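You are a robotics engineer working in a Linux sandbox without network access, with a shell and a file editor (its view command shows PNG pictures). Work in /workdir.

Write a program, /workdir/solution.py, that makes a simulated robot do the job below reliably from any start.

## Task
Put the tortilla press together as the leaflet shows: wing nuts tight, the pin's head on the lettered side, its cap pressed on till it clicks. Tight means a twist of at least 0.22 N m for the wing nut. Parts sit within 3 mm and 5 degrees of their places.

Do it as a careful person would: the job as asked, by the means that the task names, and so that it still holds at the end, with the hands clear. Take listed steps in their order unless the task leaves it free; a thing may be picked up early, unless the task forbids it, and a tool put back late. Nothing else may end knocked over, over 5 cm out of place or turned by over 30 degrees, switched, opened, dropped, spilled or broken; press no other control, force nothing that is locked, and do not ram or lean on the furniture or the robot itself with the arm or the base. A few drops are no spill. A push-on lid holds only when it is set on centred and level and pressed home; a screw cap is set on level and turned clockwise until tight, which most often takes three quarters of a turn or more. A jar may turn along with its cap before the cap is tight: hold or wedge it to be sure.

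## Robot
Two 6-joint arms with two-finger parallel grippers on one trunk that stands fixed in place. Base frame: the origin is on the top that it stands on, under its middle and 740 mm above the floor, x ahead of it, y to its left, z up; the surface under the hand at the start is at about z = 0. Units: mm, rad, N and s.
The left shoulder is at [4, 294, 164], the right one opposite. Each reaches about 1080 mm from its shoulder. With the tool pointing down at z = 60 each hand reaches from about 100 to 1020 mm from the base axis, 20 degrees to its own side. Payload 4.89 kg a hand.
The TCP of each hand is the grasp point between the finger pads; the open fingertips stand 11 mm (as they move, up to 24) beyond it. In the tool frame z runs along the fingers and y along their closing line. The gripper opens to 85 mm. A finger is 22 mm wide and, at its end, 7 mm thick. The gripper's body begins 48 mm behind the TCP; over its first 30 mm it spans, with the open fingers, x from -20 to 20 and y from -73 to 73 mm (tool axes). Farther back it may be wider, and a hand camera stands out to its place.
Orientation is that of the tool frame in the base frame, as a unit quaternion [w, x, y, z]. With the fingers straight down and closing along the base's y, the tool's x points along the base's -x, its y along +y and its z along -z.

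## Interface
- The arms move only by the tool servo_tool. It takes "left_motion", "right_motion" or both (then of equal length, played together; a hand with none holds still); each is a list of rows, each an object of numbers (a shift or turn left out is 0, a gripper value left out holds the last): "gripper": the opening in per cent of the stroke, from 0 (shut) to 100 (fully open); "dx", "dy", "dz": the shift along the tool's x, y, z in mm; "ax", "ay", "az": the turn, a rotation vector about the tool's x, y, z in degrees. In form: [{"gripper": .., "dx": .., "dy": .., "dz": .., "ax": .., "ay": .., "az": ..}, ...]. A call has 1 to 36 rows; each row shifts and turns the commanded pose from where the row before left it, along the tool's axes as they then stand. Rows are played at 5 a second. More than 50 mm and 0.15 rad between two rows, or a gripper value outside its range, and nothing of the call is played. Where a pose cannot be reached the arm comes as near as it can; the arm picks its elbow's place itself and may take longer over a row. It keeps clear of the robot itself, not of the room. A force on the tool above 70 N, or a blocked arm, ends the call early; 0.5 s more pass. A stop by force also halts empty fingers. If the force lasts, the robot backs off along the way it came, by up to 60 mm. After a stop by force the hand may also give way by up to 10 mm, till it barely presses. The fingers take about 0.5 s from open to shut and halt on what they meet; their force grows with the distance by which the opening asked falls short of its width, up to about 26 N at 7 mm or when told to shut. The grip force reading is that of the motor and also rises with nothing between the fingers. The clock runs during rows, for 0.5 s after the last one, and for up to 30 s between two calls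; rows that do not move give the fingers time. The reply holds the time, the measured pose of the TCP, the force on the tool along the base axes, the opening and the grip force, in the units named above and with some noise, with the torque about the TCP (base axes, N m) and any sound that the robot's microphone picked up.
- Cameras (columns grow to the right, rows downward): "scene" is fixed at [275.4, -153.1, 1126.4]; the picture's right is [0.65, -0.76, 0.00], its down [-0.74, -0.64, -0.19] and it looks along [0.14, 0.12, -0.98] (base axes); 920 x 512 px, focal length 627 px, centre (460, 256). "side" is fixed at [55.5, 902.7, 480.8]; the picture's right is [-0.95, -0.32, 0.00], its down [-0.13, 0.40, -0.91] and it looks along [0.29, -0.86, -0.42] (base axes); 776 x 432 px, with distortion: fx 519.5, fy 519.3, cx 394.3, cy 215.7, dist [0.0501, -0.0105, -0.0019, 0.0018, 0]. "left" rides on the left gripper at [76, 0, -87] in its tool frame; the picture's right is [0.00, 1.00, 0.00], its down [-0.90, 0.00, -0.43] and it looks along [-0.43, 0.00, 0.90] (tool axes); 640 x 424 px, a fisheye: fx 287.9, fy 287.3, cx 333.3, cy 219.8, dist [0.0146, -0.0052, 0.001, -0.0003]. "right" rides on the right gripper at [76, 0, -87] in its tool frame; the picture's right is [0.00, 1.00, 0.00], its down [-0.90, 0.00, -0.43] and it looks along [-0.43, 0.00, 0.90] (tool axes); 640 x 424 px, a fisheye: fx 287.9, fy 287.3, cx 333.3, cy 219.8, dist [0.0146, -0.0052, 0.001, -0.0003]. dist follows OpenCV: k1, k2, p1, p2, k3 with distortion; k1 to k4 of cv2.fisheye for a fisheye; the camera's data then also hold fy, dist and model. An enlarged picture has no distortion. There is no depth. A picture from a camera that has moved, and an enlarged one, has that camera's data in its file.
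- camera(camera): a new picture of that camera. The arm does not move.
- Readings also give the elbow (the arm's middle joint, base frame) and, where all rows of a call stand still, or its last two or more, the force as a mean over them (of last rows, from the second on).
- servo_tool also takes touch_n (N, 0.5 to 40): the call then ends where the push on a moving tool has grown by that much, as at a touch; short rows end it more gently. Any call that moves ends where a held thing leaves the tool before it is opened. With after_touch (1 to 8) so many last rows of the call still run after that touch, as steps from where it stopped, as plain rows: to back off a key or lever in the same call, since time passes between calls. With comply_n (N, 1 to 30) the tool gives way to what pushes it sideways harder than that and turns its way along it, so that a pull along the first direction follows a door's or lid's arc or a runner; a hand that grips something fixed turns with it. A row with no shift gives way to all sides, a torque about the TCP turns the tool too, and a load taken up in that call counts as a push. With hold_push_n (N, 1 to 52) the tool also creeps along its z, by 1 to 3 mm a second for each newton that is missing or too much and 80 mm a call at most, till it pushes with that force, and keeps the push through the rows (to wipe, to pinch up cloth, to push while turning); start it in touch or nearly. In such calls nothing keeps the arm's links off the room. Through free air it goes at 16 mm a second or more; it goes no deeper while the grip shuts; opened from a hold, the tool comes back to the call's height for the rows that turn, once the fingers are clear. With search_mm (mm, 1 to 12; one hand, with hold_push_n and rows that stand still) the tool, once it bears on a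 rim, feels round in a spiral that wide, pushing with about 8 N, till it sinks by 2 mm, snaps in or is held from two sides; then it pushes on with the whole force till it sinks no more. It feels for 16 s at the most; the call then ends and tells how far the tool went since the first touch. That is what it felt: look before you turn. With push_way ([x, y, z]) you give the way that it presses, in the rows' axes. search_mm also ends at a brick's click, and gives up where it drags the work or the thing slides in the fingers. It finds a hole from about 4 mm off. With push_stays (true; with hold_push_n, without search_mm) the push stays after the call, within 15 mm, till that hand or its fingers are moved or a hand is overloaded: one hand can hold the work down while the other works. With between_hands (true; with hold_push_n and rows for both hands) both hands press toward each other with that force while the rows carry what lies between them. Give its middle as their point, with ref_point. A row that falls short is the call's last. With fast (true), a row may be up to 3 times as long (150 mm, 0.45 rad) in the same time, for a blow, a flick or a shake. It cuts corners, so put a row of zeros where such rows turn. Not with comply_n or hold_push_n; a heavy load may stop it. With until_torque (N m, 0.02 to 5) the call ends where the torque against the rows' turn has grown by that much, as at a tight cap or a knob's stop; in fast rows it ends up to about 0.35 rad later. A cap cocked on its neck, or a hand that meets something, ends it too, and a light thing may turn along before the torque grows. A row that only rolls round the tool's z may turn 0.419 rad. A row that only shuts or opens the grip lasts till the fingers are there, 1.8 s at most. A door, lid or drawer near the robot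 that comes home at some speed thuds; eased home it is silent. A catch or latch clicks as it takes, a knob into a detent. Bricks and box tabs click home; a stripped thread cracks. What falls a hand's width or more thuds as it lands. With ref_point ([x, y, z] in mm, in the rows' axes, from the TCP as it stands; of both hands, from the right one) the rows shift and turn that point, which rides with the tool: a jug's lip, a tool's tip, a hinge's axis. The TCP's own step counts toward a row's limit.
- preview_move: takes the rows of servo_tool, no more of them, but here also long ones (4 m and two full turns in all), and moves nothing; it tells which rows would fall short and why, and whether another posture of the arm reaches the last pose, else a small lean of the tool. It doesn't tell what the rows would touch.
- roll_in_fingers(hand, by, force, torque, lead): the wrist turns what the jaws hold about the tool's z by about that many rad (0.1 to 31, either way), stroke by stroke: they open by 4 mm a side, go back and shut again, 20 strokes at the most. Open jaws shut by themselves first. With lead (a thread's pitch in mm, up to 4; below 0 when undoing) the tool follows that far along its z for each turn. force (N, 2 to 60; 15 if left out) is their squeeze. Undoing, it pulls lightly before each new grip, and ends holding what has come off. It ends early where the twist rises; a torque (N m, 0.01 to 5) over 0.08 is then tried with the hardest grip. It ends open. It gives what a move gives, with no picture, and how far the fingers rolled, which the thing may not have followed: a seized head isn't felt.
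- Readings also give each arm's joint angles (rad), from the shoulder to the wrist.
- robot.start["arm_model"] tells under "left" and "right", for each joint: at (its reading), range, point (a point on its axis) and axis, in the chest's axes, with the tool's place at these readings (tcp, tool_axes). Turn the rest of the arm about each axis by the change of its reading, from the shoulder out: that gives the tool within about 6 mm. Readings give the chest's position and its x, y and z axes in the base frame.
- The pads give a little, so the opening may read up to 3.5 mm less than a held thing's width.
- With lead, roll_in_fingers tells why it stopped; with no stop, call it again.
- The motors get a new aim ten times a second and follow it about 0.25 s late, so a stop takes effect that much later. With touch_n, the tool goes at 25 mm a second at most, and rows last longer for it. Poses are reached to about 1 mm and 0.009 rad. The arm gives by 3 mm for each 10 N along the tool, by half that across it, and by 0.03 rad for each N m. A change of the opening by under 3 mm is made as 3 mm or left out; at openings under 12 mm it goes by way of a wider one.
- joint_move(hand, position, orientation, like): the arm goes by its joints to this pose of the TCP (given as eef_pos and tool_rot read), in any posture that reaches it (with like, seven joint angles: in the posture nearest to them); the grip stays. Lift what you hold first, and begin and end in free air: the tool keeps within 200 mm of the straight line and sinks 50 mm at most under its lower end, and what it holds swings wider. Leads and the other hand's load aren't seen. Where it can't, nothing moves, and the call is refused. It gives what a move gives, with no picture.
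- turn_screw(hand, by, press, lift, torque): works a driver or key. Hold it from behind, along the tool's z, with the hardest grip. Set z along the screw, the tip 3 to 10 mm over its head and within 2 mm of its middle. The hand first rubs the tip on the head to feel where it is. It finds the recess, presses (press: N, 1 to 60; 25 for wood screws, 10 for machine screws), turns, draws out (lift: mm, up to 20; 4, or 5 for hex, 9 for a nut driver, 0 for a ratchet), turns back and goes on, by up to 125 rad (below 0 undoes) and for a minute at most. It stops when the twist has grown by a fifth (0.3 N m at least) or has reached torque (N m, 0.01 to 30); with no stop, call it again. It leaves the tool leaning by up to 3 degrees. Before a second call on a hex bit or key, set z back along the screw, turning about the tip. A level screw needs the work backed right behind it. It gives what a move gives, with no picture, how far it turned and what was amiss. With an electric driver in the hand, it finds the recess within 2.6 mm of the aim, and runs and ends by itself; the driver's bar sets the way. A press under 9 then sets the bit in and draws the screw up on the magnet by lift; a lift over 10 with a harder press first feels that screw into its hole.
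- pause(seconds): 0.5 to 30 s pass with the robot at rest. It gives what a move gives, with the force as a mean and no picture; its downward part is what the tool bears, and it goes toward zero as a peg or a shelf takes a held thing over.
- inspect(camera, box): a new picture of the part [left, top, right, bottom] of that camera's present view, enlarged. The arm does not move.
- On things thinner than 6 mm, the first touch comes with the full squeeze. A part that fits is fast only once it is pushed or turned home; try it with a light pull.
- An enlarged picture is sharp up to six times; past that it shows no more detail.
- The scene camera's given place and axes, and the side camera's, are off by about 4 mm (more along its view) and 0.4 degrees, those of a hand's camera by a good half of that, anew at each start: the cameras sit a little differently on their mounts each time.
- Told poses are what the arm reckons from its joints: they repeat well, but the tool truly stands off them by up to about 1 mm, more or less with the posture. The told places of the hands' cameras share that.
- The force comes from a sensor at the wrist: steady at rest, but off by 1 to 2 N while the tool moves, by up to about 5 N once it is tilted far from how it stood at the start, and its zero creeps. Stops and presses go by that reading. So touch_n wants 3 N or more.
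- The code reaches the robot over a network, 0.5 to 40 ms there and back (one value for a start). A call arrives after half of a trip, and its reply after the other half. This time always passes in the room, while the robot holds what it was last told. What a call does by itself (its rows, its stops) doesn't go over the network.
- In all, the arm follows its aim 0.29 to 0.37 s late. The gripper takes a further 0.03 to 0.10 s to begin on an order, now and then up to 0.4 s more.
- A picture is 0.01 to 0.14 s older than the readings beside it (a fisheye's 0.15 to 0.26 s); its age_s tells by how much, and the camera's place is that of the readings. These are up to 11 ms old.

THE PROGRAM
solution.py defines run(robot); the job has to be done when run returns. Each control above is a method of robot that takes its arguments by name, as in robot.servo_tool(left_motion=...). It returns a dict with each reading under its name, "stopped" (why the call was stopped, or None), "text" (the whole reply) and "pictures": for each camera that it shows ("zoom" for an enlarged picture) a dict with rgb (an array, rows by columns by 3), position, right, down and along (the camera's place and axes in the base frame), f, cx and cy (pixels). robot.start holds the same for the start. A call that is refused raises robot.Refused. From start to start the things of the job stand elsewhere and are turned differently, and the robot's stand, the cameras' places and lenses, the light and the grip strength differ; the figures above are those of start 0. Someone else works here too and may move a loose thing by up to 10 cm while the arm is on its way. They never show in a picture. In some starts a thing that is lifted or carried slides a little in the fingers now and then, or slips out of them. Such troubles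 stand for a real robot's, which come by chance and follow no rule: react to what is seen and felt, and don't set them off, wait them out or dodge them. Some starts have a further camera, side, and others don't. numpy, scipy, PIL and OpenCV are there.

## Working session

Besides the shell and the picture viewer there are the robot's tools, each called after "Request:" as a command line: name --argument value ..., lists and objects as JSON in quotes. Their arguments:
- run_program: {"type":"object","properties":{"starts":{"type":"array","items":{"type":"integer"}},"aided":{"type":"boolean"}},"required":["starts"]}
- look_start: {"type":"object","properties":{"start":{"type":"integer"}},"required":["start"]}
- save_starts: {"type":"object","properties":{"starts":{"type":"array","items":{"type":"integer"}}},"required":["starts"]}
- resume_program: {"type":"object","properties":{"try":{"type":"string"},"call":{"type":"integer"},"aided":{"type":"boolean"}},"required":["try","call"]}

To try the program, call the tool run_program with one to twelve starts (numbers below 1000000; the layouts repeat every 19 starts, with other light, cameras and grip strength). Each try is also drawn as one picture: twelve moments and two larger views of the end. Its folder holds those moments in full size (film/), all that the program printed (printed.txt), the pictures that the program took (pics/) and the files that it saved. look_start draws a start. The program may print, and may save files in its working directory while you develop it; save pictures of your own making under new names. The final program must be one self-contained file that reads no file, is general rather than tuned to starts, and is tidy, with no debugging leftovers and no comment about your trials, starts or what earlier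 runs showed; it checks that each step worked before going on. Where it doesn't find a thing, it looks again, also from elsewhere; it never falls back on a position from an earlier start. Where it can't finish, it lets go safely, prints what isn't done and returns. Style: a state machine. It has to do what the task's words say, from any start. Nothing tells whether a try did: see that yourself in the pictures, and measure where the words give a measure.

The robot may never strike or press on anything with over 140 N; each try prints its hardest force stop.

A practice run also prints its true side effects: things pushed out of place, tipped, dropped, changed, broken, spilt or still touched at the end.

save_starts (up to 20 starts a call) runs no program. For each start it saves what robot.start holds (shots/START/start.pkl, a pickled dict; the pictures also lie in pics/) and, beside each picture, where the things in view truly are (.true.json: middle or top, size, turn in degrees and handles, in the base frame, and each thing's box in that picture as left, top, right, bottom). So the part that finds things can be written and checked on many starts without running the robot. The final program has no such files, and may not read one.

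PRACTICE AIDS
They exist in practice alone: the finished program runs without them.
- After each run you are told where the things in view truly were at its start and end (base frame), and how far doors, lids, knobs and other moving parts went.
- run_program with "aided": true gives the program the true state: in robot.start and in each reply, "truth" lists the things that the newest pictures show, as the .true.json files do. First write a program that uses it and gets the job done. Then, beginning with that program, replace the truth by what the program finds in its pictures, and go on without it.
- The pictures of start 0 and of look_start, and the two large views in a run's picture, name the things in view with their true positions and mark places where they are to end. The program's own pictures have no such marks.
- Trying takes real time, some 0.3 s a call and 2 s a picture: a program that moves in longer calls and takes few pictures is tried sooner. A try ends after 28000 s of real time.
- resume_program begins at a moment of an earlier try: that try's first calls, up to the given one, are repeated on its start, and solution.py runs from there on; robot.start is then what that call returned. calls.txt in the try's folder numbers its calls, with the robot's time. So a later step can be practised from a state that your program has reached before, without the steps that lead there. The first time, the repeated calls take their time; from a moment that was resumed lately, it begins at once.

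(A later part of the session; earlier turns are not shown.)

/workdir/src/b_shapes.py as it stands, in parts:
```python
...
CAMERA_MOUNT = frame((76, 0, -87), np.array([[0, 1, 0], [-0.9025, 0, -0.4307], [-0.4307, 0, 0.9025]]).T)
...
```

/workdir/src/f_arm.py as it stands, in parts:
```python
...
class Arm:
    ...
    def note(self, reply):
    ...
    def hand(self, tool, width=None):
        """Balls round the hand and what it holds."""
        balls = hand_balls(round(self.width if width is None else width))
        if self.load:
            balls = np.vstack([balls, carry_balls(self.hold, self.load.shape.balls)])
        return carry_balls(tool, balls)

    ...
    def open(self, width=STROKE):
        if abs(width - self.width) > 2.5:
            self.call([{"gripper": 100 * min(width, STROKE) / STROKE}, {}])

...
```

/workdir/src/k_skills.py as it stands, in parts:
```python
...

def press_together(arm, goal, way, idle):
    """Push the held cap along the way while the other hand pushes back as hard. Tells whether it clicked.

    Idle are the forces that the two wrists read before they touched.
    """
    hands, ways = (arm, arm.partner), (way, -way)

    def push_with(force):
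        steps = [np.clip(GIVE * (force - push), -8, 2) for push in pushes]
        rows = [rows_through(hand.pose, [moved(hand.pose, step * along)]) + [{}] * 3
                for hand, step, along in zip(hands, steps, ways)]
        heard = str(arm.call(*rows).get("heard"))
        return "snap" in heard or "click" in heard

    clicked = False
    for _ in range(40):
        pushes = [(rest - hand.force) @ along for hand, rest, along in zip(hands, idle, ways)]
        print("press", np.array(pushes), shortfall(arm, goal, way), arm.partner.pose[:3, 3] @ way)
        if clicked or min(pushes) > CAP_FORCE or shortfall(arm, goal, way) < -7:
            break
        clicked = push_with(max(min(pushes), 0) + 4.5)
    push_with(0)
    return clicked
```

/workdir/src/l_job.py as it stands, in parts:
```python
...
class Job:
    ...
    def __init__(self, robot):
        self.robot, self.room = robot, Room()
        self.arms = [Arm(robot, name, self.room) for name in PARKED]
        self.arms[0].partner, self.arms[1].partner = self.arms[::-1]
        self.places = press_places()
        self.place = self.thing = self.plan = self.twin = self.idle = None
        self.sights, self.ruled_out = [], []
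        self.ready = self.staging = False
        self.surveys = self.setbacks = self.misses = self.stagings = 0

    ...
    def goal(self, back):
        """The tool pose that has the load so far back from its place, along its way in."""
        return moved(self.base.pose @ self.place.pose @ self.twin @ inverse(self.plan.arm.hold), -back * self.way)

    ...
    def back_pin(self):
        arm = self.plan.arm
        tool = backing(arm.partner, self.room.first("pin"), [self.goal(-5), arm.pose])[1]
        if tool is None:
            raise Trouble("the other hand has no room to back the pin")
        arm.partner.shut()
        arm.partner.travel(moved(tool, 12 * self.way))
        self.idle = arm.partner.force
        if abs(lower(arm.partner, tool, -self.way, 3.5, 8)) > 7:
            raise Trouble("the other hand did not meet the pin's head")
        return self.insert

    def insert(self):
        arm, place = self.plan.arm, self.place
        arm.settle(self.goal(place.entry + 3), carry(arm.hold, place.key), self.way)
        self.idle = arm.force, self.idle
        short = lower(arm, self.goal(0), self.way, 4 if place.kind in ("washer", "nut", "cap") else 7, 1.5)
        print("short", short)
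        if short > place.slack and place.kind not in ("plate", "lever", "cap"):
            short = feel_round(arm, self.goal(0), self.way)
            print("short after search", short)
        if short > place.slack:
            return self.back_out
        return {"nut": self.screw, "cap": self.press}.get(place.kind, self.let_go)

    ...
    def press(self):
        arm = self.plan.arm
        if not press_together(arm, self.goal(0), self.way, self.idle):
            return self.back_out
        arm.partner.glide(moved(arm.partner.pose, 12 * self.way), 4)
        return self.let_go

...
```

```bash
cd /workdir && cat src/f_arm.py src/g_eyes.py src/e_room.py
```

```text
# ---------------------------------------------------------------- moving an arm

DOWN = turn(Y, 180)
ROW_LIMIT = 36
FREE_STRIDE, NEAR_STRIDE, ROW_TURN = 46.0, 14.0, 8.2
THING_MARGIN, WALL_MARGIN, OWN_MARGIN, PARTNER_MARGIN = 14.0, 4.0, 21.0, 25.0


def upright(position, yaw=0.0, pitch=0.0):
    """A tool pose with the fingers down; at yaw 0 the camera is on the robot's side."""
    return frame(position, (turn(Z, yaw) @ DOWN @ turn(Y, pitch))[:3, :3])


def between(start, end, stride=NEAR_STRIDE, swing=ROW_TURN):
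    """Evenly spaced poses along the straight way from start, up to and with the end."""
    distance, degrees = gap(start, end)
    count = max(1, int(np.ceil(max(distance / stride, degrees / swing))))
    step = untwist(inverse(start) @ end)
    return [start @ twist(step * (k + 1) / count) for k in range(count)]


def rows_through(start, poses):
    rows = []
    for pose in poses:
        step = untwist(inverse(start) @ pose)
        rows.append(dict(zip(("dx", "dy", "dz", "ax", "ay", "az"), np.r_[step[:3], np.degrees(step[3:])].tolist())))
        start = pose
    return rows


def effort(one, two):
    """Roughly the seconds that the way between two sets of joint angles takes."""
    return float(np.linalg.norm((np.asarray(one) - two) * (2.6, 2.2, 1.8, 1.4, 1.4, 1.3)))


def carry_balls(pose, balls):
    return np.column_stack([carry(pose, balls[:, :3]), balls[:, 3]])


class Arm:
    """One arm: its readings, what it holds, and moves that keep clear of the room."""

    def __init__(self, robot, name, room):
        self.robot, self.name, self.room = robot, name, room
        self.linkage = Linkage(robot.start["arm_model"][name], np.array(robot.start["chest position"]))
        self.partner, self.load, self.hold, self.held_width = None, None, None, 0.0
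        self.mount = CAMERA_MOUNT
        self.note(robot.start)

    def note(self, reply):
        w, x, y, z = reply[f"{self.name}_tool_rot"]
        self.pose = frame(reply[f"{self.name}_eef_pos"], Rotation.from_quat([x, y, z, w]).as_matrix())
        self.joints = np.delete(reply[f"{self.name}_joint angles"], 2)
        self.width = float(np.clip(reply[f"{self.name}_width"], 0, STROKE))
        self.force = np.array(reply.get(f"{self.name}_mean force", reply[f"{self.name}_wrist_force"]))
        self.torque = np.array(reply[f"{self.name}_wrist_torque"])
        if self.load:
            self.load.pose = self.pose @ self.hold

    # The room that a posture leaves

    def hand(self, tool, width=None):
        """Balls round the hand and what it holds."""
        balls = hand_balls(round(self.width if width is None else width))
        if self.load:
            balls = np.vstack([balls, carry_balls(self.hold, self.load.shape.balls)])
        return carry_balls(tool, balls)

    def body(self, joints=None):
        """Capsules round the whole arm."""
        capsules, tool = self.linkage.capsules(self.joints if joints is None else joints)
        hand = self.hand(tool)
        return np.vstack([capsules, np.column_stack([hand[:, :3], hand[:, :3] + 0.01, hand[:, 3]])])

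    def clearance(self, postures, others=None, with_hand=True, width=None):
        """The least room, beyond the margins, at these joint angles. Others are the partner's capsules."""
        others = np.vstack([MAST, self.partner.body() if others is None else others])
        links, hands, own = [], [], np.inf
        for joints in postures:
            capsules, tool = self.linkage.capsules(joints)
            hand = self.hand(tool, width)
            own = min(own, separation(np.vstack([beads(capsules[5:]), hand]), capsules[:3]),
                      separation(hand, capsules[4:6]) + 12)
            links.append(beads(capsules[2:]))
            hands.append(hand)
        whole = np.vstack(links + hands)
        return min(own - OWN_MARGIN, separation(whole, others) - PARTNER_MARGIN,
                   self.room.wall_distance(whole) - WALL_MARGIN,
                   self.room.thing_distance(whole if with_hand else np.vstack(links), [self.load]) - THING_MARGIN)

    def reaches(self, pose, others=None, with_hand=True, width=None):
        """The joint angles for a pose that leaves room enough, else None."""
        joints = self.linkage.solve(pose)
        if joints is not None and self.clearance([joints], others, with_hand, width) >= 0:
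            return joints
        return None

    def overhead(self, pose, others=None, width=None):
        """The lowest pose straight over this one from which the arm may swing freely."""
        return next((above for above in (moved(pose, rise * Z) for rise in range(0, 241, 20))
                     if self.reaches(above, others, width=width) is not None), None)

    # Finding a way

    def postures_between(self, start, end, fineness):
        count = max(1, int(np.ceil(effort(start, end) * fineness)))
        return [start + (end - start) * (k + 1) / count for k in range(count)]

    def waypoints(self, ends):
        """Postures to try on a way: over its ends, then all over the room."""
        for joints, rise in product(ends, (70, 150, 260)):
            yield moved(self.linkage.chain(joints)[-1], rise * Z)
        chance = np.random.default_rng(0)
        for _ in range(300):
            yield upright(chance.uniform((230, -450, 170), (560, 450, 460)), chance.uniform(-180, 180))

    def route(self, start, goal):
        """The corners of a short free way through joint space, or None."""
        least = min(0.0, self.clearance([start]) - 1)
        nodes, free = [start, goal], {}
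        spare = (joints for joints in map(self.reaches, self.waypoints([start, goal])) if joints is not None)
        for extra in (0, 6, 15, 25):
            nodes += islice(spare, extra)
            costs = np.array([[effort(a, b) + 0.3 for b in nodes] for a in nodes])
            while True:
                for (a, b), clear in free.items():
                    costs[a, b] = costs[b, a] = costs[a, b] * clear
                before = dijkstra(costs, indices=1, return_predecessors=True)[1]
                if before[0] < 0:
                    break
                way = [0]
                while way[-1] != 1:
                    way.append(before[way[-1]])
                for a, b in zip(way, way[1:]):
                    if (a, b) not in free:
                        steps = self.postures_between(nodes[a], nodes[b], 14)
                        free[a, b] = self.clearance(steps[::-5]) >= least and self.clearance(steps) >= least
                    if not free[a, b]:
                        break
                else:
                    return [nodes[k] for k in way]
        return None

    def sweep(self, corners):
        """Tool poses, a row apart, along a way through joint space."""
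        poses = [self.linkage.chain(corners[0])[-1]]
        for start, end in zip(corners, corners[1:]):
            fine = [self.linkage.chain(joints)[-1] for joints in self.postures_between(start, end, 30)]
            for pose, after in zip(fine, fine[1:]):
                distance, degrees = gap(poses[-1], after)
                if distance > FREE_STRIDE or degrees > ROW_TURN:
                    poses.append(pose)
            poses.append(fine[-1])
        return poses[1:]

    # Moving

    def call(self, rows, partner_rows=None, **options):
        if partner_rows:
            options[f"{self.partner.name}_motion"] = partner_rows
        reply = self.robot.servo_tool(**{f"{self.name}_motion": rows}, **options)
        for arm in (self, self.partner):
            arm.note(reply)
        if self.load and self.width < min(1.0, self.held_width - 0.8):
            lost, self.load = self.load, None
            self.room.things.remove(lost)
            raise Trouble(f"the {lost.kind} slipped out of the fingers")
        return reply

    def follow(self, poses):
        """Go through poses that lie a row apart."""
        steps = [step for start, end in zip([self.pose] + poses, poses) for step in between(start, end, 49.5, 8.5)]
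        rows = rows_through(self.pose, steps) + [{}] * 3
        for first in range(0, len(rows), ROW_LIMIT):
            reply = self.call(rows[first:first + ROW_LIMIT])
            if reply["stopped"]:
                raise Trouble(f"the {self.name} arm was stopped: {reply['stopped']}")
        if gap(self.pose, poses[-1])[0] > 9:
            raise Trouble(f"the {self.name} arm fell short")

    def glide(self, pose, stride=NEAR_STRIDE):
        self.follow(between(self.pose, pose, stride))

    def feel(self, offset, force, stride=1.5):
        """Shift by the offset, but stop at a touch of this force. Tells whether there was one."""
        rows = rows_through(self.pose, between(self.pose, moved(self.pose, offset), stride)) + [{}]
        return any(self.call(rows[first:first + ROW_LIMIT], touch_n=force)["stopped"]
                   for first in range(0, len(rows), ROW_LIMIT))

    def settle(self, pose, spot, way, tolerance=0.35):
        """Bring a spot of the tool closely in line with where the pose has it, coming along the way.

        The joints stick on small steps, so each correction backs off first.
        """
        self.glide(pose)
        for _ in range(6):
            miss = carry(pose, spot) - carry(self.pose, spot)
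            across = miss - (miss @ way) * way
            if np.linalg.norm(across) < tolerance:
                return
            aim = moved(self.pose, 0.75 * miss)
            aside = moved(aim, -3 * unit(across) - 5 * way)
            self.follow([aside, aside, moved(aim, -4 * way), aim])

    def travel(self, goal):
        """Rise out of the clutter, swing over, and sink to the goal."""
        leave, enter = self.overhead(self.pose), self.overhead(goal)
        leave = self.pose if leave is None else leave
        start = self.joints if leave is self.pose else self.linkage.solve(leave)
        corners = None if enter is None else self.route(start, self.linkage.solve(enter))
        if corners is None:
            raise Trouble(f"no free way for the {self.name} arm")
        poses = between(self.pose, leave, 25) if gap(self.pose, leave)[0] > 1 else []
        poses += self.sweep(corners)[:-1] + [enter]
        self.follow(poses + (between(enter, goal, 25) if gap(enter, goal)[0] > 1 else []))

    def open(self, width=STROKE):
        if abs(width - self.width) > 2.5:
            self.call([{"gripper": 100 * min(width, STROKE) / STROKE}, {}])

    def shut(self):
        self.call([{"gripper": 0}, {}, {}])

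    # Taking pictures

    def eye(self, tool=None):
        return (self.pose if tool is None else tool) @ self.mount

    def picture(self, box):
        picture = self.robot.inspect(camera=self.name, box=[int(edge) for edge in box])["pictures"]["zoom"]
        own, other = (arm.linkage.capsules(arm.joints)[0] for arm in (self, self.partner))
        view = View(picture, self.eye(), [(None, jaws(round(self.width))[0], self.pose)],
                    np.vstack([MAST, own[:4], other]))
        view.mind(self.room.things)
        return view

    def zoom(self, point, size):
        """An enlarged picture of what lies within the size (mm) round the point."""
        lens = self.robot.start["pictures"][self.name]
        sight = carry(inverse(self.eye()), point)
        limits = np.array(lens["rgb"].shape[1::-1])
        half = np.clip(lens["f"] * np.arctan(size / 2 / np.linalg.norm(sight)), 54, 150)
        middle = np.clip(fisheye_pixels(lens, sight), half, limits - half)
        return self.picture(np.r_[middle - half, middle + half])


# ---------------------------------------------------------------- looking

def calibrate(arm):
    """Find how the camera truly sits on the hand, from the finger pads at two openings."""
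    sights = []
    for width, spots, size in ((21.25, (0,), 66), (STROKE, (-45, 45), 58)):
        arm.open(width)
        arm.call([{}])
        pads, links = Shape(finger_pads(width), spacing=0.7), Shape(finger_links(width), spacing=9.0)
        for spot in spots:
            view = arm.zoom(carry(arm.pose, (4, spot, fingertip(width) - 22)), size)
            view.pose, view.blockers = CAMERA_MOUNT, [(None, links, frame())]
            sights.append((pads, view))
    arm.mount = fit_mount(sights)


def fit_mount(sights):
    fits = [refine(sights, shift(*CAMERA_MOUNT[:3, 2] * along), CAMERA_MOUNT, (3, 3, 5, 0.3, 0.3, 0.3),
                   (4, 3, 2, 1, 0.6, 0.4, 0.3), prior=frame()) for along in (0, -4, 4)]
    best = max(fits, key=lambda fit: sum(support(shape, fit, [view], slack=0.15) for shape, view in sights))
    return inverse(best) @ CAMERA_MOUNT


def sighting(point, distance, slant, yaw, pitch=0.0):
    """The tool pose whose camera sees the point so far off and so many degrees from the tool's z."""
    spot = CAMERA_MOUNT[:3, 3] + distance * np.array([-np.sin(np.radians(slant)), 0, np.cos(np.radians(slant))])
    return upright(point, yaw, pitch) @ shift(*-spot)


def viewpoints(arm, point, distance, way, apart, near, thing):
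    """Free poses with a clear sight of the point, best first.

    The camera should stand so many degrees apart from the way, and the joints near to those given.
    """
    options, spots = [], point + np.column_stack([circle(5, sides=4), np.full(4, 2)])
    for far, slant, yaw, pitch in product((1, 1.35), (0, 27), range(-180, 180, 30), (0, 22, -22)):
        pose = sighting(point, far * distance, slant, yaw, pitch)
        joints = arm.linkage.solve(pose)
        if joints is not None:
            astray = abs(angle(arm.eye(pose)[:3, 3] - point, way) - apart)
            options.append((astray / 3 + effort(near, joints) + 6 * far, pose))
    return (pose for _, pose in sorted(options, key=lambda option: option[0])
            if arm.reaches(pose) is not None and not arm.room.hides(spots, arm.eye(pose)[:3, 3], thing))


def look(arm, point, size, way=Z, apart=0.0, near=None, thing=None):
    """A close picture of what lies within the size (mm) round the point."""
    near = arm.joints if near is None else near
    pose = next(viewpoints(arm, point, max(160, 1.1 * size), way, apart, near, thing), None)
    if pose is None:
        raise Trouble(f"the {arm.name} hand has no sight of a thing")
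    arm.travel(pose)
    return arm.zoom(point, size)


def look_twice(arm, point, size, near=None, thing=None):
    """Close pictures from above and aslant."""
    first = look(arm, point, size, near=near, thing=thing)
    return [first, look(arm, point, size, first.pose[:3, 3] - point, 30, near, thing)]


# ---------------------------------------------------------------- the room

TABLE_WIDTH = 1200.0
MAST = np.array([[0, 0, 20, 0, 0, 60, 75], [0, 0, 60, -20, 0, 1000, 20]], float)


class Trouble(Exception):
    """A step did not go as it should."""


class Thing:
    """Something on the table, with its pose as last seen or carried."""

    def __init__(self, kind, pose):
        self.kind, self.shape, self.pose, self.examined = kind, SHAPES[kind], pose, False
        self.berth = 12.0 if kind == "leaflet" else 0.0

    @property
    def middle(self):
        return carry(self.pose, self.shape.centre)

    def distance(self, balls):
        return self.shape.distance(carry(inverse(self.pose), balls[:, :3]), balls[:, 3] + self.berth / 2)


class Room:
    """The table with its things, and the walls ahead and to the right with their shelf and sill."""

    def __init__(self):
        self.things = []
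        self.front, self.right = np.inf, -np.inf

    def all(self, kind):
        return [thing for thing in self.things if thing.kind == kind]

    def first(self, kind):
        return next(iter(self.all(kind)), None)

    def wall_distance(self, balls):
        x, y, z, radius = balls.T
        shelf = np.maximum(self.front - 235 - x, 770 - z)
        sill = np.max([y - self.right - 60, x - self.front + 600, 320 - z], 0)
        return float((np.min([self.front - x, y - self.right, shelf, sill], 0) - radius).min())

    def thing_distance(self, balls, ignore=()):
        return min([float((balls[:, 2] - balls[:, 3]).min())]
                   + [thing.distance(balls) for thing in self.things if thing not in ignore])

    def hand_distance(self, tool, width, ignore=()):
        """The least gap between the hand, finely modelled, and the table or a thing on it."""
        fingers, points = jaws(round(width))
        world = carry(tool, points)
        least = float(world[:, 2].min())
        for thing in self.things:
            if thing not in ignore and np.linalg.norm(thing.middle - tool[:3, 3]) < thing.shape.radius + 170:
                near = thing.shape.distance(carry(inverse(thing.pose), world), thing.berth)
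                if near < 12:
                    near = min(near, fingers.distance(carry(inverse(tool) @ thing.pose, thing.shape.skin)))
                least = min(least, near)
        return least

    def hides(self, points, eye, skip=None):
        """Whether a large thing stands between the eye and any of the points."""
        return any(thing.shape.hides(carry(inverse(thing.pose), points), carry(inverse(thing.pose), eye), 0).any()
                   for thing in self.things if thing is not skip and thing.shape.radius > 100)

    def height(self, point, ignore=()):
        """The top of whatever flat thing lies under the point."""
        tops = [0.0]
        for thing in self.things:
            if thing.kind in FLATS and thing not in ignore:
                top = thing.pose[2, 3] + FLATS[thing.kind]
                if thing.shape.solids[0].depth(carry(inverse(thing.pose), [point[0], point[1], top - 4])) < 0:
                    tops.append(top)
        return max(tops)
```

```bash
cd /workdir && cat dev/mk.py dev/build.sh; ls dev runs; python3 dev/mk.py; wc solution.py
```

```text
# usage: mk.py [stop_after] [run dir] [number of parts placed]   -> dev build; prints the call to resume from
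import sys,pickle,base64,zlib,subprocess
tail=f"STOP_AFTER={sys.argv[1] if len(sys.argv)>1 else None}\n"
if len(sys.argv)>2:
    S=[e['snap'] for e in pickle.load(open(f'/workdir/runs/{sys.argv[2]}/log.pkl','rb'))['log'] if e['what']=='snap']
    s=[s for s in S if sum(p is not None for p in s['places'])==int(sys.argv[3])][int(sys.argv[4]) if len(sys.argv)>4 else 0]
    tail+=f"SNAP=pickle.loads(zlib.decompress(base64.b64decode({base64.b64encode(zlib.compress(pickle.dumps(s)))!r})))\n"; print('resume at call',s['n'])
import os
if os.environ.get('EXTRA'): tail+=open(os.environ['EXTRA']).read()
open('/tmp/tail.py','w').write(tail); subprocess.run(['/workdir/dev/build.sh','/tmp/tail.py'])
#!/bin/bash
# usage: build.sh [dev tail file]   (no argument: the final program)
cd /workdir
if [ -z "$1" ]; then cat src/*.py > solution.py; else cat src/*.py dev/harness.py "$@" > solution.py; fi
python3 -c "import ast;ast.parse(open('solution.py').read())" && wc -l solution.py
dev:
build.sh
calls.py
e1.py
e2.py
ex1.py
ex2.py
ex_base.py
fake.py
harness.py
lib.py
m1.py
m2.py
m3.py
m4.py
m5.py
m6.py
m7.py
meas.py
mk.py
mont.py
near.py
par.pkl
par.sh
par2.pkl
show.py
t1.py
t10.py
t11.py
t12.py
t13.py
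t14.py
t15.py
t16.py
t17.py
t18.py
t19.py
t2.py
t3.py
t4.py
t5.py
t6.py
t7.py
t8.py
t9.py
truth.py
x1.py
x2.py
x3.py

runs:
002_start0
003_start0
004_start0
005_start0
006_start0
007_start1
007_start16
007_start3
007_start4
007_start7
007_start9
008_start9
009_start0
009_start10
009_start11
009_start12
009_start13
009_start14
009_start15
009_start18
009_start2
009_start5
009_start6
009_start8
010_start0
011_start0
012_start0
013_start0
014_start0
015_start0
016_start0
2346 solution.py
  2346  13672 111564 solution.py
```

```bash
cd /workdir && python3 - <<'E'
import re
p='src/l_job.py'; s=open(p).read()
s=s.replace("self.place = self.thing = self.plan = self.twin = self.idle = None","self.place = self.thing = self.plan = self.twin = None")
s=s.replace("        self.idle = arm.partner.force\n","        arm.partner.tare()\n")
s=s.replace("        self.idle = arm.force, self.idle\n","        arm.tare()\n")
s=s.replace("press_together(arm, self.goal(0), self.way, self.idle)","press_together(arm, self.goal(0), self.way)")
open(p,'w').write(s)
p='src/k_skills.py'; s=open(p).read()
s=s.replace('''def press_together(arm, goal, way, idle):
    """Push the held cap along the way while the other hand pushes back as hard. Tells whether it clicked.

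    Idle are the forces that the two wrists read before they touched.
    """''','''def press_together(arm, goal, way):
    """Push the held cap along the way while the other hand pushes back as hard. Tells whether it clicked."""''')
s=s.replace("pushes = [(rest - hand.force) @ along for hand, rest, along in zip(hands, idle, ways)]","pushes = [(hand.idle_force - hand.force) @ along for hand, along in zip(hands, ways)]")
open(p,'w').write(s)
p='src/f_arm.py'; s=open(p).read()
s=s.replace('''        self.mount = CAMERA_MOUNT
        self.note(robot.start)
''','''        self.mount, self.idle_force = CAMERA_MOUNT, np.zeros(3)
        self.note(robot.start)
''')
s=s.replace('''    # The room that a posture leaves
''','''    def tare(self):
        """Keep what the wrist reads while the hand touches nothing."""
        self.idle_force = self.force

    # The room that a posture leaves
''')
open(p,'w').write(s)
E
cat dev/harness.py; python3 dev/mk.py
```

```text
# ================================================================ DEV HARNESS
import pickle, time, traceback, sys, base64, zlib
SNAP = None
class Tap:
    def __init__(s, robot):
        s.r, s.start, s.Refused, s.n, s.last, s.calls = robot, robot.start, robot.Refused, 0, robot.start, []
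        if SNAP: s.start = {**robot.start, **SNAP['start']}; s.n = SNAP['n']
        s.truth = {}
        s.see(robot.start)
    def see(s, r):
        t = r.get('truth')
        if t: s.truth = t
    def __getattr__(s, name):
        f = getattr(s.r, name)
        def call(**kw):
            s.n += 1
            r = f(**kw); s.see(r)
            if 't' in r: s.last = r
            for p in r.get('pictures', {}).values(): p['call'] = s.n
            s.calls.append((s.n, name, kw, {k: v for k, v in r.items() if k != 'pictures'}))
            heard = [l for l in r.get('text', '').split('\n') if 'click' in l or 'thud' in l or 'crack' in l or 'sound' in l or 'heard' in l]
            if r.get('stopped') or heard: print(f"   [{s.n}] {str(r.get('stopped'))[11:70]} {heard or ''}")
            return r
        return call
_view_init = View.__init__
def _vi(self, picture, *a, **k):
    _view_init(self, picture, *a, **k); self.call = picture.get('call'); self.width = CUR.get('width', 85)
View.__init__ = _vi
CUR = {}
_picture = Arm.picture
def _pic(self, box):
    CUR['width'] = round(self.width); return _picture(self, box)
Arm.picture = _pic
def shape_key(shape):
    return next((k for k, v in SHAPES.items() if v is shape), None)
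def pack(view, skip=None):
    return dict(call=view.call, pose=view.pose, f=view.focal, c=view.centre + .5, tool=view.blockers[0][2], width=view.width,
                in_hand=[(shape_key(s), p) for o, s, p in view.blockers[1:] if o is not skip], capsules=view.capsules)
LOG = []
VIEWS = []
_zoom = Arm.zoom
def _z(self, *a):
    v = _zoom(self, *a); VIEWS.append(v); return v
Arm.zoom = _z
SUP = []
_support = support
def support(shape, pose, views, *a, **k):
    q = _support(shape, pose, views, *a, **k); SUP.append((q, pose, views)); return q
def six(p): return untwist(p) * [1, 1, 1, 57.3, 57.3, 57.3]
def traced(name, subject):
    f = globals()[name]
    def g(*a, **k):
        SUP.clear(); th = subject(*a); before = th.pose.copy(); err = None
        try: r = f(*a, **k); return r
        except Trouble as e: err = e; r = None; raise
        finally:
            pose = r if name == 'locate_base' and r is not None else r[1] if name == 'best_fit' and r else th.pose
            hit = [e for e in SUP if e[1] is pose] or sorted(SUP, key=lambda e: e[0])
            if hit:
                q, pose, views = hit[-1]
                ref = shift(*(a[1].sights.mean(0) if name == 'locate_base' else th.shape.centre))
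                print(f"   {name} {th.kind} q={q:.2f} moved {six(inverse(before @ ref) @ pose @ ref).round(1)} pics {[v.call for v in views]}", err or '')
                LOG.append(dict(what='fit', name=name, kind=th.kind, q=q, pose=pose, before=before, views=[pack(v, th) for v in views], n=CUR['tap'].n))
    globals()[name] = g
traced('examine', lambda arm, th: th); traced('confirm', lambda arm, th: th); traced('measure_hold', lambda arm, g: arm.load); traced('locate_base', lambda b, *a: b)
def save(tap):
    pickle.dump(dict(log=LOG, calls=tap.calls, start={k: v for k, v in tap.start.items() if k != 'pictures'}), open('log.pkl', 'wb'))
np.set_printoptions(precision=2, suppress=True, linewidth=200)
def true_pose(e):
    kind = {'press base': 'base', 'top plate': 'plate', 'press lever': 'lever', 'lever pin': 'pin', 'bearing block': 'block', 'pin cap': 'cap',
            'wing nut': 'nut', 'press leaflet': 'leaflet'}.get(e['name'], e['name'])
    R = turn(Z, e['yaw'] + (90 if kind == 'leaflet' else 0))
    if kind == 'pin': R = R @ turn(X, -90)
    elif e['tilt'] > 30: R = R @ turn(X, e['tilt'])
    return kind, moved(R @ shift(*-SHAPES[kind].centre), e['centre'])
def setup(robot):
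    tap = Tap(robot); room = Room()
    arms = [Arm(tap, n, room) for n in ('left', 'right')]
    arms[0].partner, arms[1].partner = arms[::-1]
    return tap, room, arms
def snapshot(job, tap):
    st = {k: tap.start[k] for k in ('arm_model', 'chest position')}
    st['pictures'] = {h: dict({k: v for k, v in tap.start['pictures'][h].items() if k != 'rgb'}, rgb=np.zeros((424, 640, 0), np.uint8)) for h in ('left', 'right')}
    T = job.room.things
    return dict(n=tap.n, start=st, things=[(t.kind, t.pose, t.examined) for t in T], walls=(job.room.front, job.room.right),
                places=[T.index(p.thing) if p.thing else None for p in job.places], mounts=[a.mount for a in job.arms])
def restore(job):
    for k, p, e in SNAP['things']: job.room.things.append(Thing(k, twist(untwist(p)))); job.room.things[-1].examined = e
    job.room.front, job.room.right = SNAP['walls']
    for p, i in zip(job.places, SNAP['places']): p.thing = None if i is None else job.room.things[i]
    for a, m in zip(job.arms, SNAP['mounts']): a.mount = m
STOP_AFTER = None
class Enough(BaseException): pass
def run(robot):
    out = sys.stdout; sys.stdout = open('trace.txt', 'w')
    try: run_job(robot)
    finally: sys.stdout.close(); sys.stdout = out
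    print(*[l[:150] for l in open('trace.txt').read().split('\n') if l.startswith(('setback', 'not done', 'end', 'Trace'))], sep='\n')
def run_job(robot):
    tap = CUR['tap'] = Tap(robot); job = Job(tap)
    def wrap(name):
        f = getattr(job, name)
        def g():
            if name == 'choose':
                LOG.append(dict(what='snap', snap=snapshot(job, tap))); save(tap)
                if STOP_AFTER is not None and len(job.placed) >= STOP_AFTER: raise Enough
            print(f"{name} call {tap.n} t={tap.last.get('t', 0):.0f} cpu={time.process_time():.0f}", job.place.name if name == 'inspect' else '', flush=True)
            r = f()
            if name == 'make_plan':
                p = job.plan; print(f"   plan {p.arm.name} staging={job.staging} w{p.grip.width} g{p.grip.cost:.1f} take {p.take.cost:.1f}/{angle(p.take.tool[:3,2],-Z):.0f}deg/o{p.take.opening} put {p.put.cost:.1f}/{angle(p.put.tool[:3,2],-Z):.0f}deg")
            if name == 'survey': print('   ', [(t.kind, t.middle.round().astype(int).tolist()) for t in job.room.things if t not in job.placed])
            return r
        setattr(job, name, g)
    for name, f in list(vars(Job).items()):
        if callable(f) and f.__code__.co_argcount == 1 and name not in ('run',) and not name.startswith('_') and name not in NOT_STATES: wrap(name)
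    if SNAP: restore(job); job.get_ready = lambda: job.choose
    try: job.run()
    except Enough: pass
    except Exception: traceback.print_exc(file=sys.stdout)
    save(tap); print('end t', tap.last.get('t'), 'calls', tap.n)
NOT_STATES = ()
2347 solution.py
```

Request:
run_program --starts '[0,2,4,5,6,8,11,12]'

```text
start 0: the program ran to its end; ended at 596 s after 283 calls; force stops 0; side effects: none; picture: runs/017_start0/film.png
truly, at the start (base frame, mm): press base middle [386.0, 58.0, 56.0], turned -91.0 degrees; top plate middle [398.0, 358.0, 38.0], turned -93.0 degrees; press lever middle [248.0, 334.0, 22.0], turned -89.0 degrees; lever pin middle [379.0, -308.0, 21.0], turned -86.0 degrees; bearing block middle [246.0, -227.0, 22.0], turned 107.0 degrees; washer middle [380.0, -182.0, 19.0], turned 4.0 degrees; bearing block middle [479.0, -267.0, 22.0], turned 74.0 degrees; washer middle [384.0, -242.0, 19.0], turned 4.0 degrees; pin cap middle [374.0, -402.0, 9.0], turned -112.0 degrees; wing nut middle [279.0, -132.0, 10.0], turned -170.0 degrees; wing nut middle [192.0, -144.0, 10.0], turned 58.0 degrees; press leaflet middle [628.0, 52.0, 133.0], turned -89.0 degrees; fittings board middle [364.0, -244.0, 11.0], turned -86.0 degrees
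truly, at the end (base frame, mm): press base middle [386.0, 58.0, 56.0], turned -91.0 degrees; top plate middle [385.0, 50.0, 52.0], turned -91.0 degrees; press lever middle [248.0, 334.0, 22.0], turned -89.0 degrees; lever pin middle [379.0, -308.0, 21.0], turned -86.0 degrees; bearing block middle [327.0, -61.0, 36.0], turned -91.0 degrees; washer middle [439.0, -77.0, 49.0], turned 67.0 degrees; bearing block middle [439.0, -63.0, 36.0], turned -91.0 degrees; washer middle [439.0, -76.0, 51.0], turned 109.0 degrees; pin cap middle [374.0, -402.0, 9.0], turned -112.0 degrees; wing nut middle [279.0, -132.0, 10.0], turned -170.0 degrees; wing nut middle [192.0, -144.0, 10.0], turned 58.0 degrees; plate board middle [387.0, 373.0, 5.0], turned -89.0 degrees
setback: the washer on the plain side is not at its place
setback: neither hand has a sight of the washer
setback: neither hand has a sight of the washer
setback: the washer was not found
setback: the washer was not found
setback: the washer was not found
setback: the washer was not found
not done: the washer on the lettered side
not done: the wing nut on the plain side
not done: the wing nut on the lettered side
not done: the lever
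not done: the lever pin
not done: the pin cap
end t 596.1 calls 283

start 2: the simulator could not run this start; take another

start 4: the simulator could not run this start; take another

start 5: the simulator could not run this start; take another

start 6: the program ran to its end; ended at 1066 s after 493 calls; force stops 0; side effects: none; picture: runs/017_start6/film.png
truly, at the start (base frame, mm): press base middle [345.0, -5.0, 56.0], turned -85.0 degrees; top plate middle [377.0, 337.0, 38.0], turned -90.0 degrees; press lever middle [228.0, 338.0, 22.0], turned -90.0 degrees; lever pin middle [342.0, -362.0, 21.0], turned -91.0 degrees; bearing block middle [261.0, -216.0, 22.0], turned 17.0 degrees; washer middle [352.0, -237.0, 19.0], turned -1.0 degrees; bearing block middle [465.0, -393.0, 18.0], turned 55.0 degrees; washer middle [351.0, -297.0, 19.0], turned -1.0 degrees; pin cap middle [416.0, -292.0, 19.0], turned 167.0 degrees; wing nut middle [200.0, -168.0, 10.0], turned -47.0 degrees; wing nut middle [356.0, -423.0, 10.0], turned -72.0 degrees; press leaflet middle [570.0, 10.0, 133.0], turned -91.0 degrees; fittings board middle [331.0, -297.0, 11.0], turned -91.0 degrees
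truly, at the end (base frame, mm): press base middle [344.0, -5.0, 56.0], turned -85.0 degrees; top plate middle [345.0, -14.0, 52.0], turned -85.0 degrees; press lever middle [228.0, 338.0, 22.0], turned -90.0 degrees; lever pin middle [343.0, -362.0, 21.0], turned -90.0 degrees; bearing block middle [298.0, -130.0, 36.0], turned -85.0 degrees; washer middle [299.0, -143.0, 49.0], turned 70.0 degrees; bearing block middle [410.0, -121.0, 36.0], turned -85.0 degrees; washer middle [411.0, -134.0, 49.0], turned -11.0 degrees; pin cap middle [416.0, -291.0, 19.0], turned 167.0 degrees; wing nut middle [410.0, -134.0, 60.0], turned -8.0 degrees; wing nut middle [354.0, -425.0, 10.0], turned -74.0 degrees
setback: neither hand has a sight of the washer
setback: neither hand has a sight of the washer
setback: the base is not where it was seen
setback: the wing nut on the plain side does not go in
setback: a close look does not show the nut
setback: a close look does not show the nut
setback: the wing nut on the plain side does not go in
setback: the nut slipped out of the fingers
not done: the wing nut on the plain side
not done: the wing nut on the lettered side
not done: the lever
not done: the lever pin
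not done: the pin cap
end t 1065.7 calls 493

start 8: the simulator could not run this start; take another

start 11: the simulator could not run this start; take another

start 12: the simulator could not run this start; take another
```

```bash
cd /workdir; ls runs | tail; cut -c1-200 runs/017_start0/trace.txt | sed -n 1,200p
```

```text
015_start0
016_start0
017_start0
017_start11
017_start12
017_start2
017_start4
017_start5
017_start6
017_start8
get_ready call 0 t=0 cpu=1 
survey call 17 t=17 cpu=2 
    [('base', [387, 57, 53]), ('plate', [398, 359, 39]), ('plate board', [386, 374, 5]), ('fittings board', [364, -245, 11]), ('leaflet', [631, 44, 133]), ('lever', [248, 334, 22]), ('washer', [380, -
choose call 27 t=29 cpu=24 
inspect call 27 t=29 cpu=24 top plate
   examine plate q=0.88 moved [ 0.7  0.3 -0.4 -0.1  0.4 -0.1] pics [29, 31] 
make_plan call 31 t=57 cpu=25 
   plan left staging=False w24 g0.0 take 1.1/0deg/o38 put 0.8/0deg
sight_place call 32 t=59 cpu=25 
   locate_base base q=0.86 moved [-1.5 -1.1  2.9 -0.   0.  -0. ] pics [34, 36, 38, 40] 
pick call 40 t=69 cpu=26 
   confirm plate q=0.82 moved [ 0.2 -0.1  0.  -0.  -0.1 -0.1] pics [43, 44, 45] 
   measure_hold plate q=0.84 moved [ 0.6  0.6  0.1 -0.4  0.1 -0.4] pics [52, 53, 54] 
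align call 54 t=89 cpu=27 
   measure_hold plate q=0.83 moved [ 0.1 -0.1 -0.1  0.   0.   0. ] pics [56, 57, 58] 
   locate_base base q=0.79 moved [-0.1  0.3 -0.4 -0.   0.   0. ] pics [34, 36, 38, 40, 59, 60] 
insert call 60 t=94 cpu=28 
   [63] row 8 (left hand): the force on the tool changed by as much 
short 0.6329039362043958
let_go call 64 t=102 cpu=28 
verify call 66 t=106 cpu=81 
   locate_base base q=0.89 moved [ 0.3 -0.1  0.1 -0.  -0.  -0. ] pics [69, 71, 73, 75] 
   share 0.89
verify top plate 1.1 0.4 [-0.79 -0.06 -0.69]
choose call 75 t=118 cpu=82 
inspect call 75 t=118 cpu=82 bearing block on the plain side
   examine block q=0.96 moved [ 1.   0.9 -1.   2.2  0.5  0.2] pics [78, 80] 
make_plan call 80 t=129 cpu=84 
   plan right staging=False w24 g0.0 take 1.0/1deg/o38 put 1.0/0deg
sight_place call 81 t=134 cpu=84 
   locate_base base q=0.86 moved [ 0.5 -0.8 -0.5  0.   0.  -0. ] pics [83, 85] 
pick call 85 t=141 cpu=84 
   confirm block q=0.98 moved [-0.2  0.4 -0.   0.1 -0.2  0.1] pics [88] 
   measure_hold block q=0.96 moved [ 0.2 -0.1  0.1  0.3 -0.2  0.4] pics [94] 
align call 94 t=193 cpu=143 
   measure_hold block q=0.95 moved [ 0.   0.   0.2  0.3 -0.1  0. ] pics [96] 
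   locate_base base q=0.85 moved [ 0.   0.1  0.3  0.  -0.  -0. ] pics [83, 85, 97] 
insert call 97 t=200 cpu=143 
short -0.1581848044428812
let_go call 102 t=217 cpu=143 
verify call 104 t=221 cpu=143 
   locate_base base q=0.79 moved [ 0.  -0.3 -0.1  0.   0.   0. ] pics [107, 109] 
   share 0.96
verify bearing block on the plain side 0.7 0.3 [-0.42 -0.04  0.61]
choose call 109 t=227 cpu=143 
inspect call 109 t=227 cpu=143 bearing block on the lettered side
   examine block q=0.97 moved [ -1.1  -1.3  -1.6  -1.4   0.6 179.5] pics [111, 113] 
make_plan call 113 t=233 cpu=145 
   plan right staging=False w24 g1.2 take 2.9/30deg/o38 put 1.8/30deg
sight_place call 114 t=238 cpu=145 
   locate_base base q=0.83 moved [-0.3  0.1 -0.3  0.   0.  -0. ] pics [116, 118] 
pick call 118 t=246 cpu=146 
   confirm block q=0.98 moved [-0.9  0.1 -0.   0.1  0.2 -0.1] pics [121] 
   measure_hold block q=0.94 moved [-0.4  0.   0.4  0.2  0.2  0. ] pics [128] 
align call 128 t=270 cpu=146 
   measure_hold block q=0.96 moved [ 0.3  0.1  0.1  0.   0.2 -0.2] pics [130] 
   locate_base base q=0.86 moved [ 0.   0.   0.5  0.   0.  -0. ] pics [116, 118, 131] 
insert call 131 t=278 cpu=146 
short -0.01118390624758634
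let_go call 135 t=292 cpu=146 
verify call 137 t=296 cpu=146 
   locate_base base q=0.79 moved [ 0.1 -0.1  0.1  0.   0.  -0. ] pics [140, 142] 
   share 0.97
verify bearing block on the lettered side 0.3 0.6 [-0.27 -0.01 -0.06]
choose call 142 t=303 cpu=147 
inspect call 142 t=303 cpu=147 washer on the plain side
   examine washer q=0.90 moved [-0.7  1.1 -1.1 -3.8 -4.4  0.2] pics [144, 146] 
make_plan call 146 t=308 cpu=147 
   plan right staging=False w20 g0.0 take 0.9/1deg/o34 put 1.7/0deg
sight_place call 147 t=313 cpu=148 
   locate_base base q=0.80 moved [ 0.1  0.   0.3  0.   0.  -0.2] pics [149, 151] 
pick call 151 t=320 cpu=148 
   confirm washer q=0.95 moved [-0.3 -0.3  0.   0.  -0.   0.3] pics [154] 
   measure_hold washer q=0.94 moved [-0.1  0.  -0.1 -0.1  0.3 -0. ] pics [160] 
align call 160 t=338 cpu=149 
   measure_hold washer q=0.94 moved [-0.1  0.  -0.1 -0.1 -0.2 -0.1] pics [162] 
   locate_base base q=0.80 moved [-0.1  0.1 -0.3  0.   0.  -0. ] pics [149, 151, 163] 
insert call 163 t=342 cpu=149 
   [168] row 12 (right hand): the force on the tool changed by as mu 
short 1.391046091895224
let_go call 169 t=357 cpu=149 
verify call 171 t=361 cpu=149 
   locate_base base q=0.64 moved [ 0.   0.1 -0.3  0.   0.  -0. ] pics [174, 176] 
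   share 0.0
   examine washer q=0.05 moved [ 12.4 -11.3  -8.4   2.6   3.4  90.4] pics [178, 180] 
setback: the washer on the plain side is not at its place
recover call 180 t=371 cpu=150 
survey call 180 t=371 cpu=150 
    [('base', [386, 59, 56]), ('plate board', [386, 374, 5]), ('fittings board', [363, -244, 11]), ('leaflet', [631, 44, 133]), ('lever', [246, 335, 17]), ('washer', [385, -243, 19]), ('pin', [381, -3
choose call 191 t=390 cpu=157 
inspect call 191 t=390 cpu=157 washer on the plain side
   examine pin q=0.76 moved [  3.2   1.7  -1.5   1.6  -0.5 -21.1] pics [194, 196] 
   examine washer q=0.95 moved [-1.   0.3 -1.3 -4.2 -2.  -0. ] pics [198, 200] 
make_plan call 200 t=411 cpu=159 
   plan right staging=False w20 g0.0 take 1.0/1deg/o34 put 1.7/0deg
sight_place call 201 t=415 cpu=159 
   locate_base base q=0.83 moved [ 0.2 -0.3  0.6 -0.   0.   0. ] pics [203, 205] 
pick call 205 t=422 cpu=160 
   confirm washer q=0.94 moved [ 0.1 -0.2 -0.  -0.   0.  -0.1] pics [208] 
   measure_hold washer q=0.94 moved [-0.2  0.  -0.1  0.1 -0.3  0. ] pics [214] 
align call 214 t=441 cpu=160 
   measure_hold washer q=0.95 moved [-0.1 -0.  -0.1 -0.1 -0.1  0. ] pics [216] 
   locate_base base q=0.82 moved [-0.  -0.1 -0.1 -0.   0.   0. ] pics [203, 205, 217] 
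insert call 217 t=446 cpu=160 
   [219] row 7 (right hand): the force on the tool changed by as muc 
short 9.492840049363593
   [221] row 2 (right hand): it sank and bears again, or is held fro 
short after search 2.5939971591455664
let_go call 221 t=460 cpu=160 
verify call 223 t=464 cpu=160 
   locate_base base q=0.79 moved [-0.1 -0.9 -0.8  0.   0.  -0. ] pics [226, 228] 
   share 0.93
verify washer on the plain side 1.6 1.4 [-0.67  0.06  1.41]
choose call 228 t=469 cpu=161 
inspect call 228 t=469 cpu=161 washer on the lettered side
setback: neither hand has a sight of the washer
recover call 229 t=474 cpu=161 
survey call 229 t=474 cpu=161 
    [('base', [385, 58, 55]), ('plate board', [386, 374, 5]), ('fittings board', [363, -244, 11]), ('leaflet', [631, 44, 133]), ('lever', [248, 335, 22]), ('pin', [381, -309, 20]), ('nut', [281, -133,
choose call 239 t=489 cpu=172 
inspect call 239 t=489 cpu=172 washer on the lettered side
setback: neither hand has a sight of the washer
recover call 240 t=501 cpu=172 
survey call 240 t=501 cpu=172 
    [('base', [385, 58, 55]), ('plate board', [386, 374, 5]), ('fittings board', [363, -244, 11]), ('leaflet', [631, 44, 133]), ('lever', [248, 334, 22]), ('pin', [381, -309, 21]), ('nut', [193, -145,
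choose call 250 t=516 cpu=183 
setback: the washer was not found
recover call 250 t=516 cpu=183 
survey call 250 t=516 cpu=183 
    [('base', [385, 58, 55]), ('plate board', [386, 374, 5]), ('fittings board', [363, -244, 11]), ('leaflet', [631, 44, 133]), ('lever', [247, 335, 17]), ('pin', [381, -310, 17]), ('nut', [193, -145,
choose call 261 t=544 cpu=193 
setback: the washer was not found
recover call 261 t=544 cpu=193 
survey call 261 t=544 cpu=193 
    [('base', [385, 58, 55]), ('plate board', [386, 374, 5]), ('fittings board', [363, -244, 11]), ('leaflet', [631, 44, 133]), ('lever', [248, 334, 21]), ('pin', [380, -309, 24]), ('nut', [193, -144,
choose call 272 t=570 cpu=203 
setback: the washer was not found
recover call 272 t=570 cpu=203 
survey call 272 t=570 cpu=203 
    [('base', [385, 58, 55]), ('plate board', [386, 374, 5]), ('fittings board', [363, -244, 11]), ('leaflet', [631, 44, 133]), ('lever', [248, 334, 22]), ('pin', [381, -309, 20]), ('nut', [281, -132,
choose call 283 t=596 cpu=213 
setback: the washer was not found
recover call 283 t=596 cpu=213 
finish call 283 t=596 cpu=213 
report call 283 t=596 cpu=213 
not done: the washer on the lettered side
not done: the wing nut on the plain side
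not done: the wing nut on the lettered side
not done: the lever
not done: the lever pin
not done: the pin cap
end t 596.1 calls 283
```

```bash
cd /workdir && ls -la runs/017_start2 runs/017_start4 runs/017_start12 | head -50; free -m; nproc; cat dev/show.py; ls runs/017_start0 runs/017_start0/pics | head -30
```

```text
runs/017_start12:
total 276
drwxr-xr-x  4 agent agent   4096 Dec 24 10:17 .
drwxr-xr-x 41 agent agent   4096 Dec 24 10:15 ..
drwxr-xr-x  2 agent agent   4096 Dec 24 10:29 .link
-rw-r--r--  1 agent agent 143711 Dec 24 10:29 log.pkl
drwxr-xr-x  2 agent agent   4096 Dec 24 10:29 pics
-rw-r--r--  1 agent agent      0 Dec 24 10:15 printed.txt
-rw-r--r--  1 agent agent 111585 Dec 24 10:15 solution.py
-rw-r--r--  1 agent agent   1565 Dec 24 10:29 trace.txt

runs/017_start2:
total 176
drwxr-xr-x  4 agent agent   4096 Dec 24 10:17 .
drwxr-xr-x 41 agent agent   4096 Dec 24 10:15 ..
drwxr-xr-x  2 agent agent   4096 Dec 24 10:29 .link
-rw-r--r--  1 agent agent  43768 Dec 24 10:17 log.pkl
drwxr-xr-x  2 agent agent   4096 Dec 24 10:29 pics
-rw-r--r--  1 agent agent      0 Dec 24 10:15 printed.txt
-rw-r--r--  1 agent agent 111585 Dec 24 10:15 solution.py
-rw-r--r--  1 agent agent   1327 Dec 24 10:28 trace.txt

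runs/017_start4:
total 276
drwxr-xr-x  4 agent agent   4096 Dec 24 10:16 .
drwxr-xr-x 41 agent agent   4096 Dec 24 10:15 ..
drwxr-xr-x  2 agent agent   4096 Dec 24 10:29 .link
-rw-r--r--  1 agent agent 146396 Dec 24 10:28 log.pkl
drwxr-xr-x  2 agent agent   4096 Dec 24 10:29 pics
-rw-r--r--  1 agent agent      0 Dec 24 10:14 printed.txt
-rw-r--r--  1 agent agent 111585 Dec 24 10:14 solution.py
-rw-r--r--  1 agent agent   1816 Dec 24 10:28 trace.txt
               total        used        free      shared  buff/cache   available
Mem:            3984         322        3696          13         179        3661
Swap:              0           0           0
2
# usage: show.py run n1,n2 [width]  -> my/a.png with the fits that used those picture calls
from lib import *
d=sys.argv[1]; D=runlog(d); ims=[]; W=int(sys.argv[3]) if len(sys.argv)>3 else 380
for n in map(int,sys.argv[2].split(',')):
    E=[e for e in D['log'] if e['what']=='fit' and any(v['call']==n for v in e['views'])]
    if not E: ims.append(gam(png(d,n))); continue
    e=E[-1]; pv=[v for v in e['views'] if v['call']==n][0]; v=unpack(d,pv)
    ims.append(cv2.putText(draw(v,[(SHAPES[e['kind']],e['pose'])]),f"{n} {e['name']} {e['q']:.2f}",(4,26),0,.9,(0,255,255),2))
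cv2.imwrite('/workdir/my/a.png',mont(ims,min(len(ims),1520//W),W))
runs/017_start0:
calls.txt
film
film.png
log.pkl
pics
printed.txt
solution.py
trace.txt

runs/017_start0/pics:
000_left.json
000_left.png
000_right.json
000_right.png
000_scene.json
000_scene.png
000_side.json
000_side.png
006_zoom.json
006_zoom.png
009_zoom.json
009_zoom.png
010_zoom.json
010_zoom.png
014_zoom.json
014_zoom.png
017_zoom.json
017_zoom.png
018_zoom.json
```

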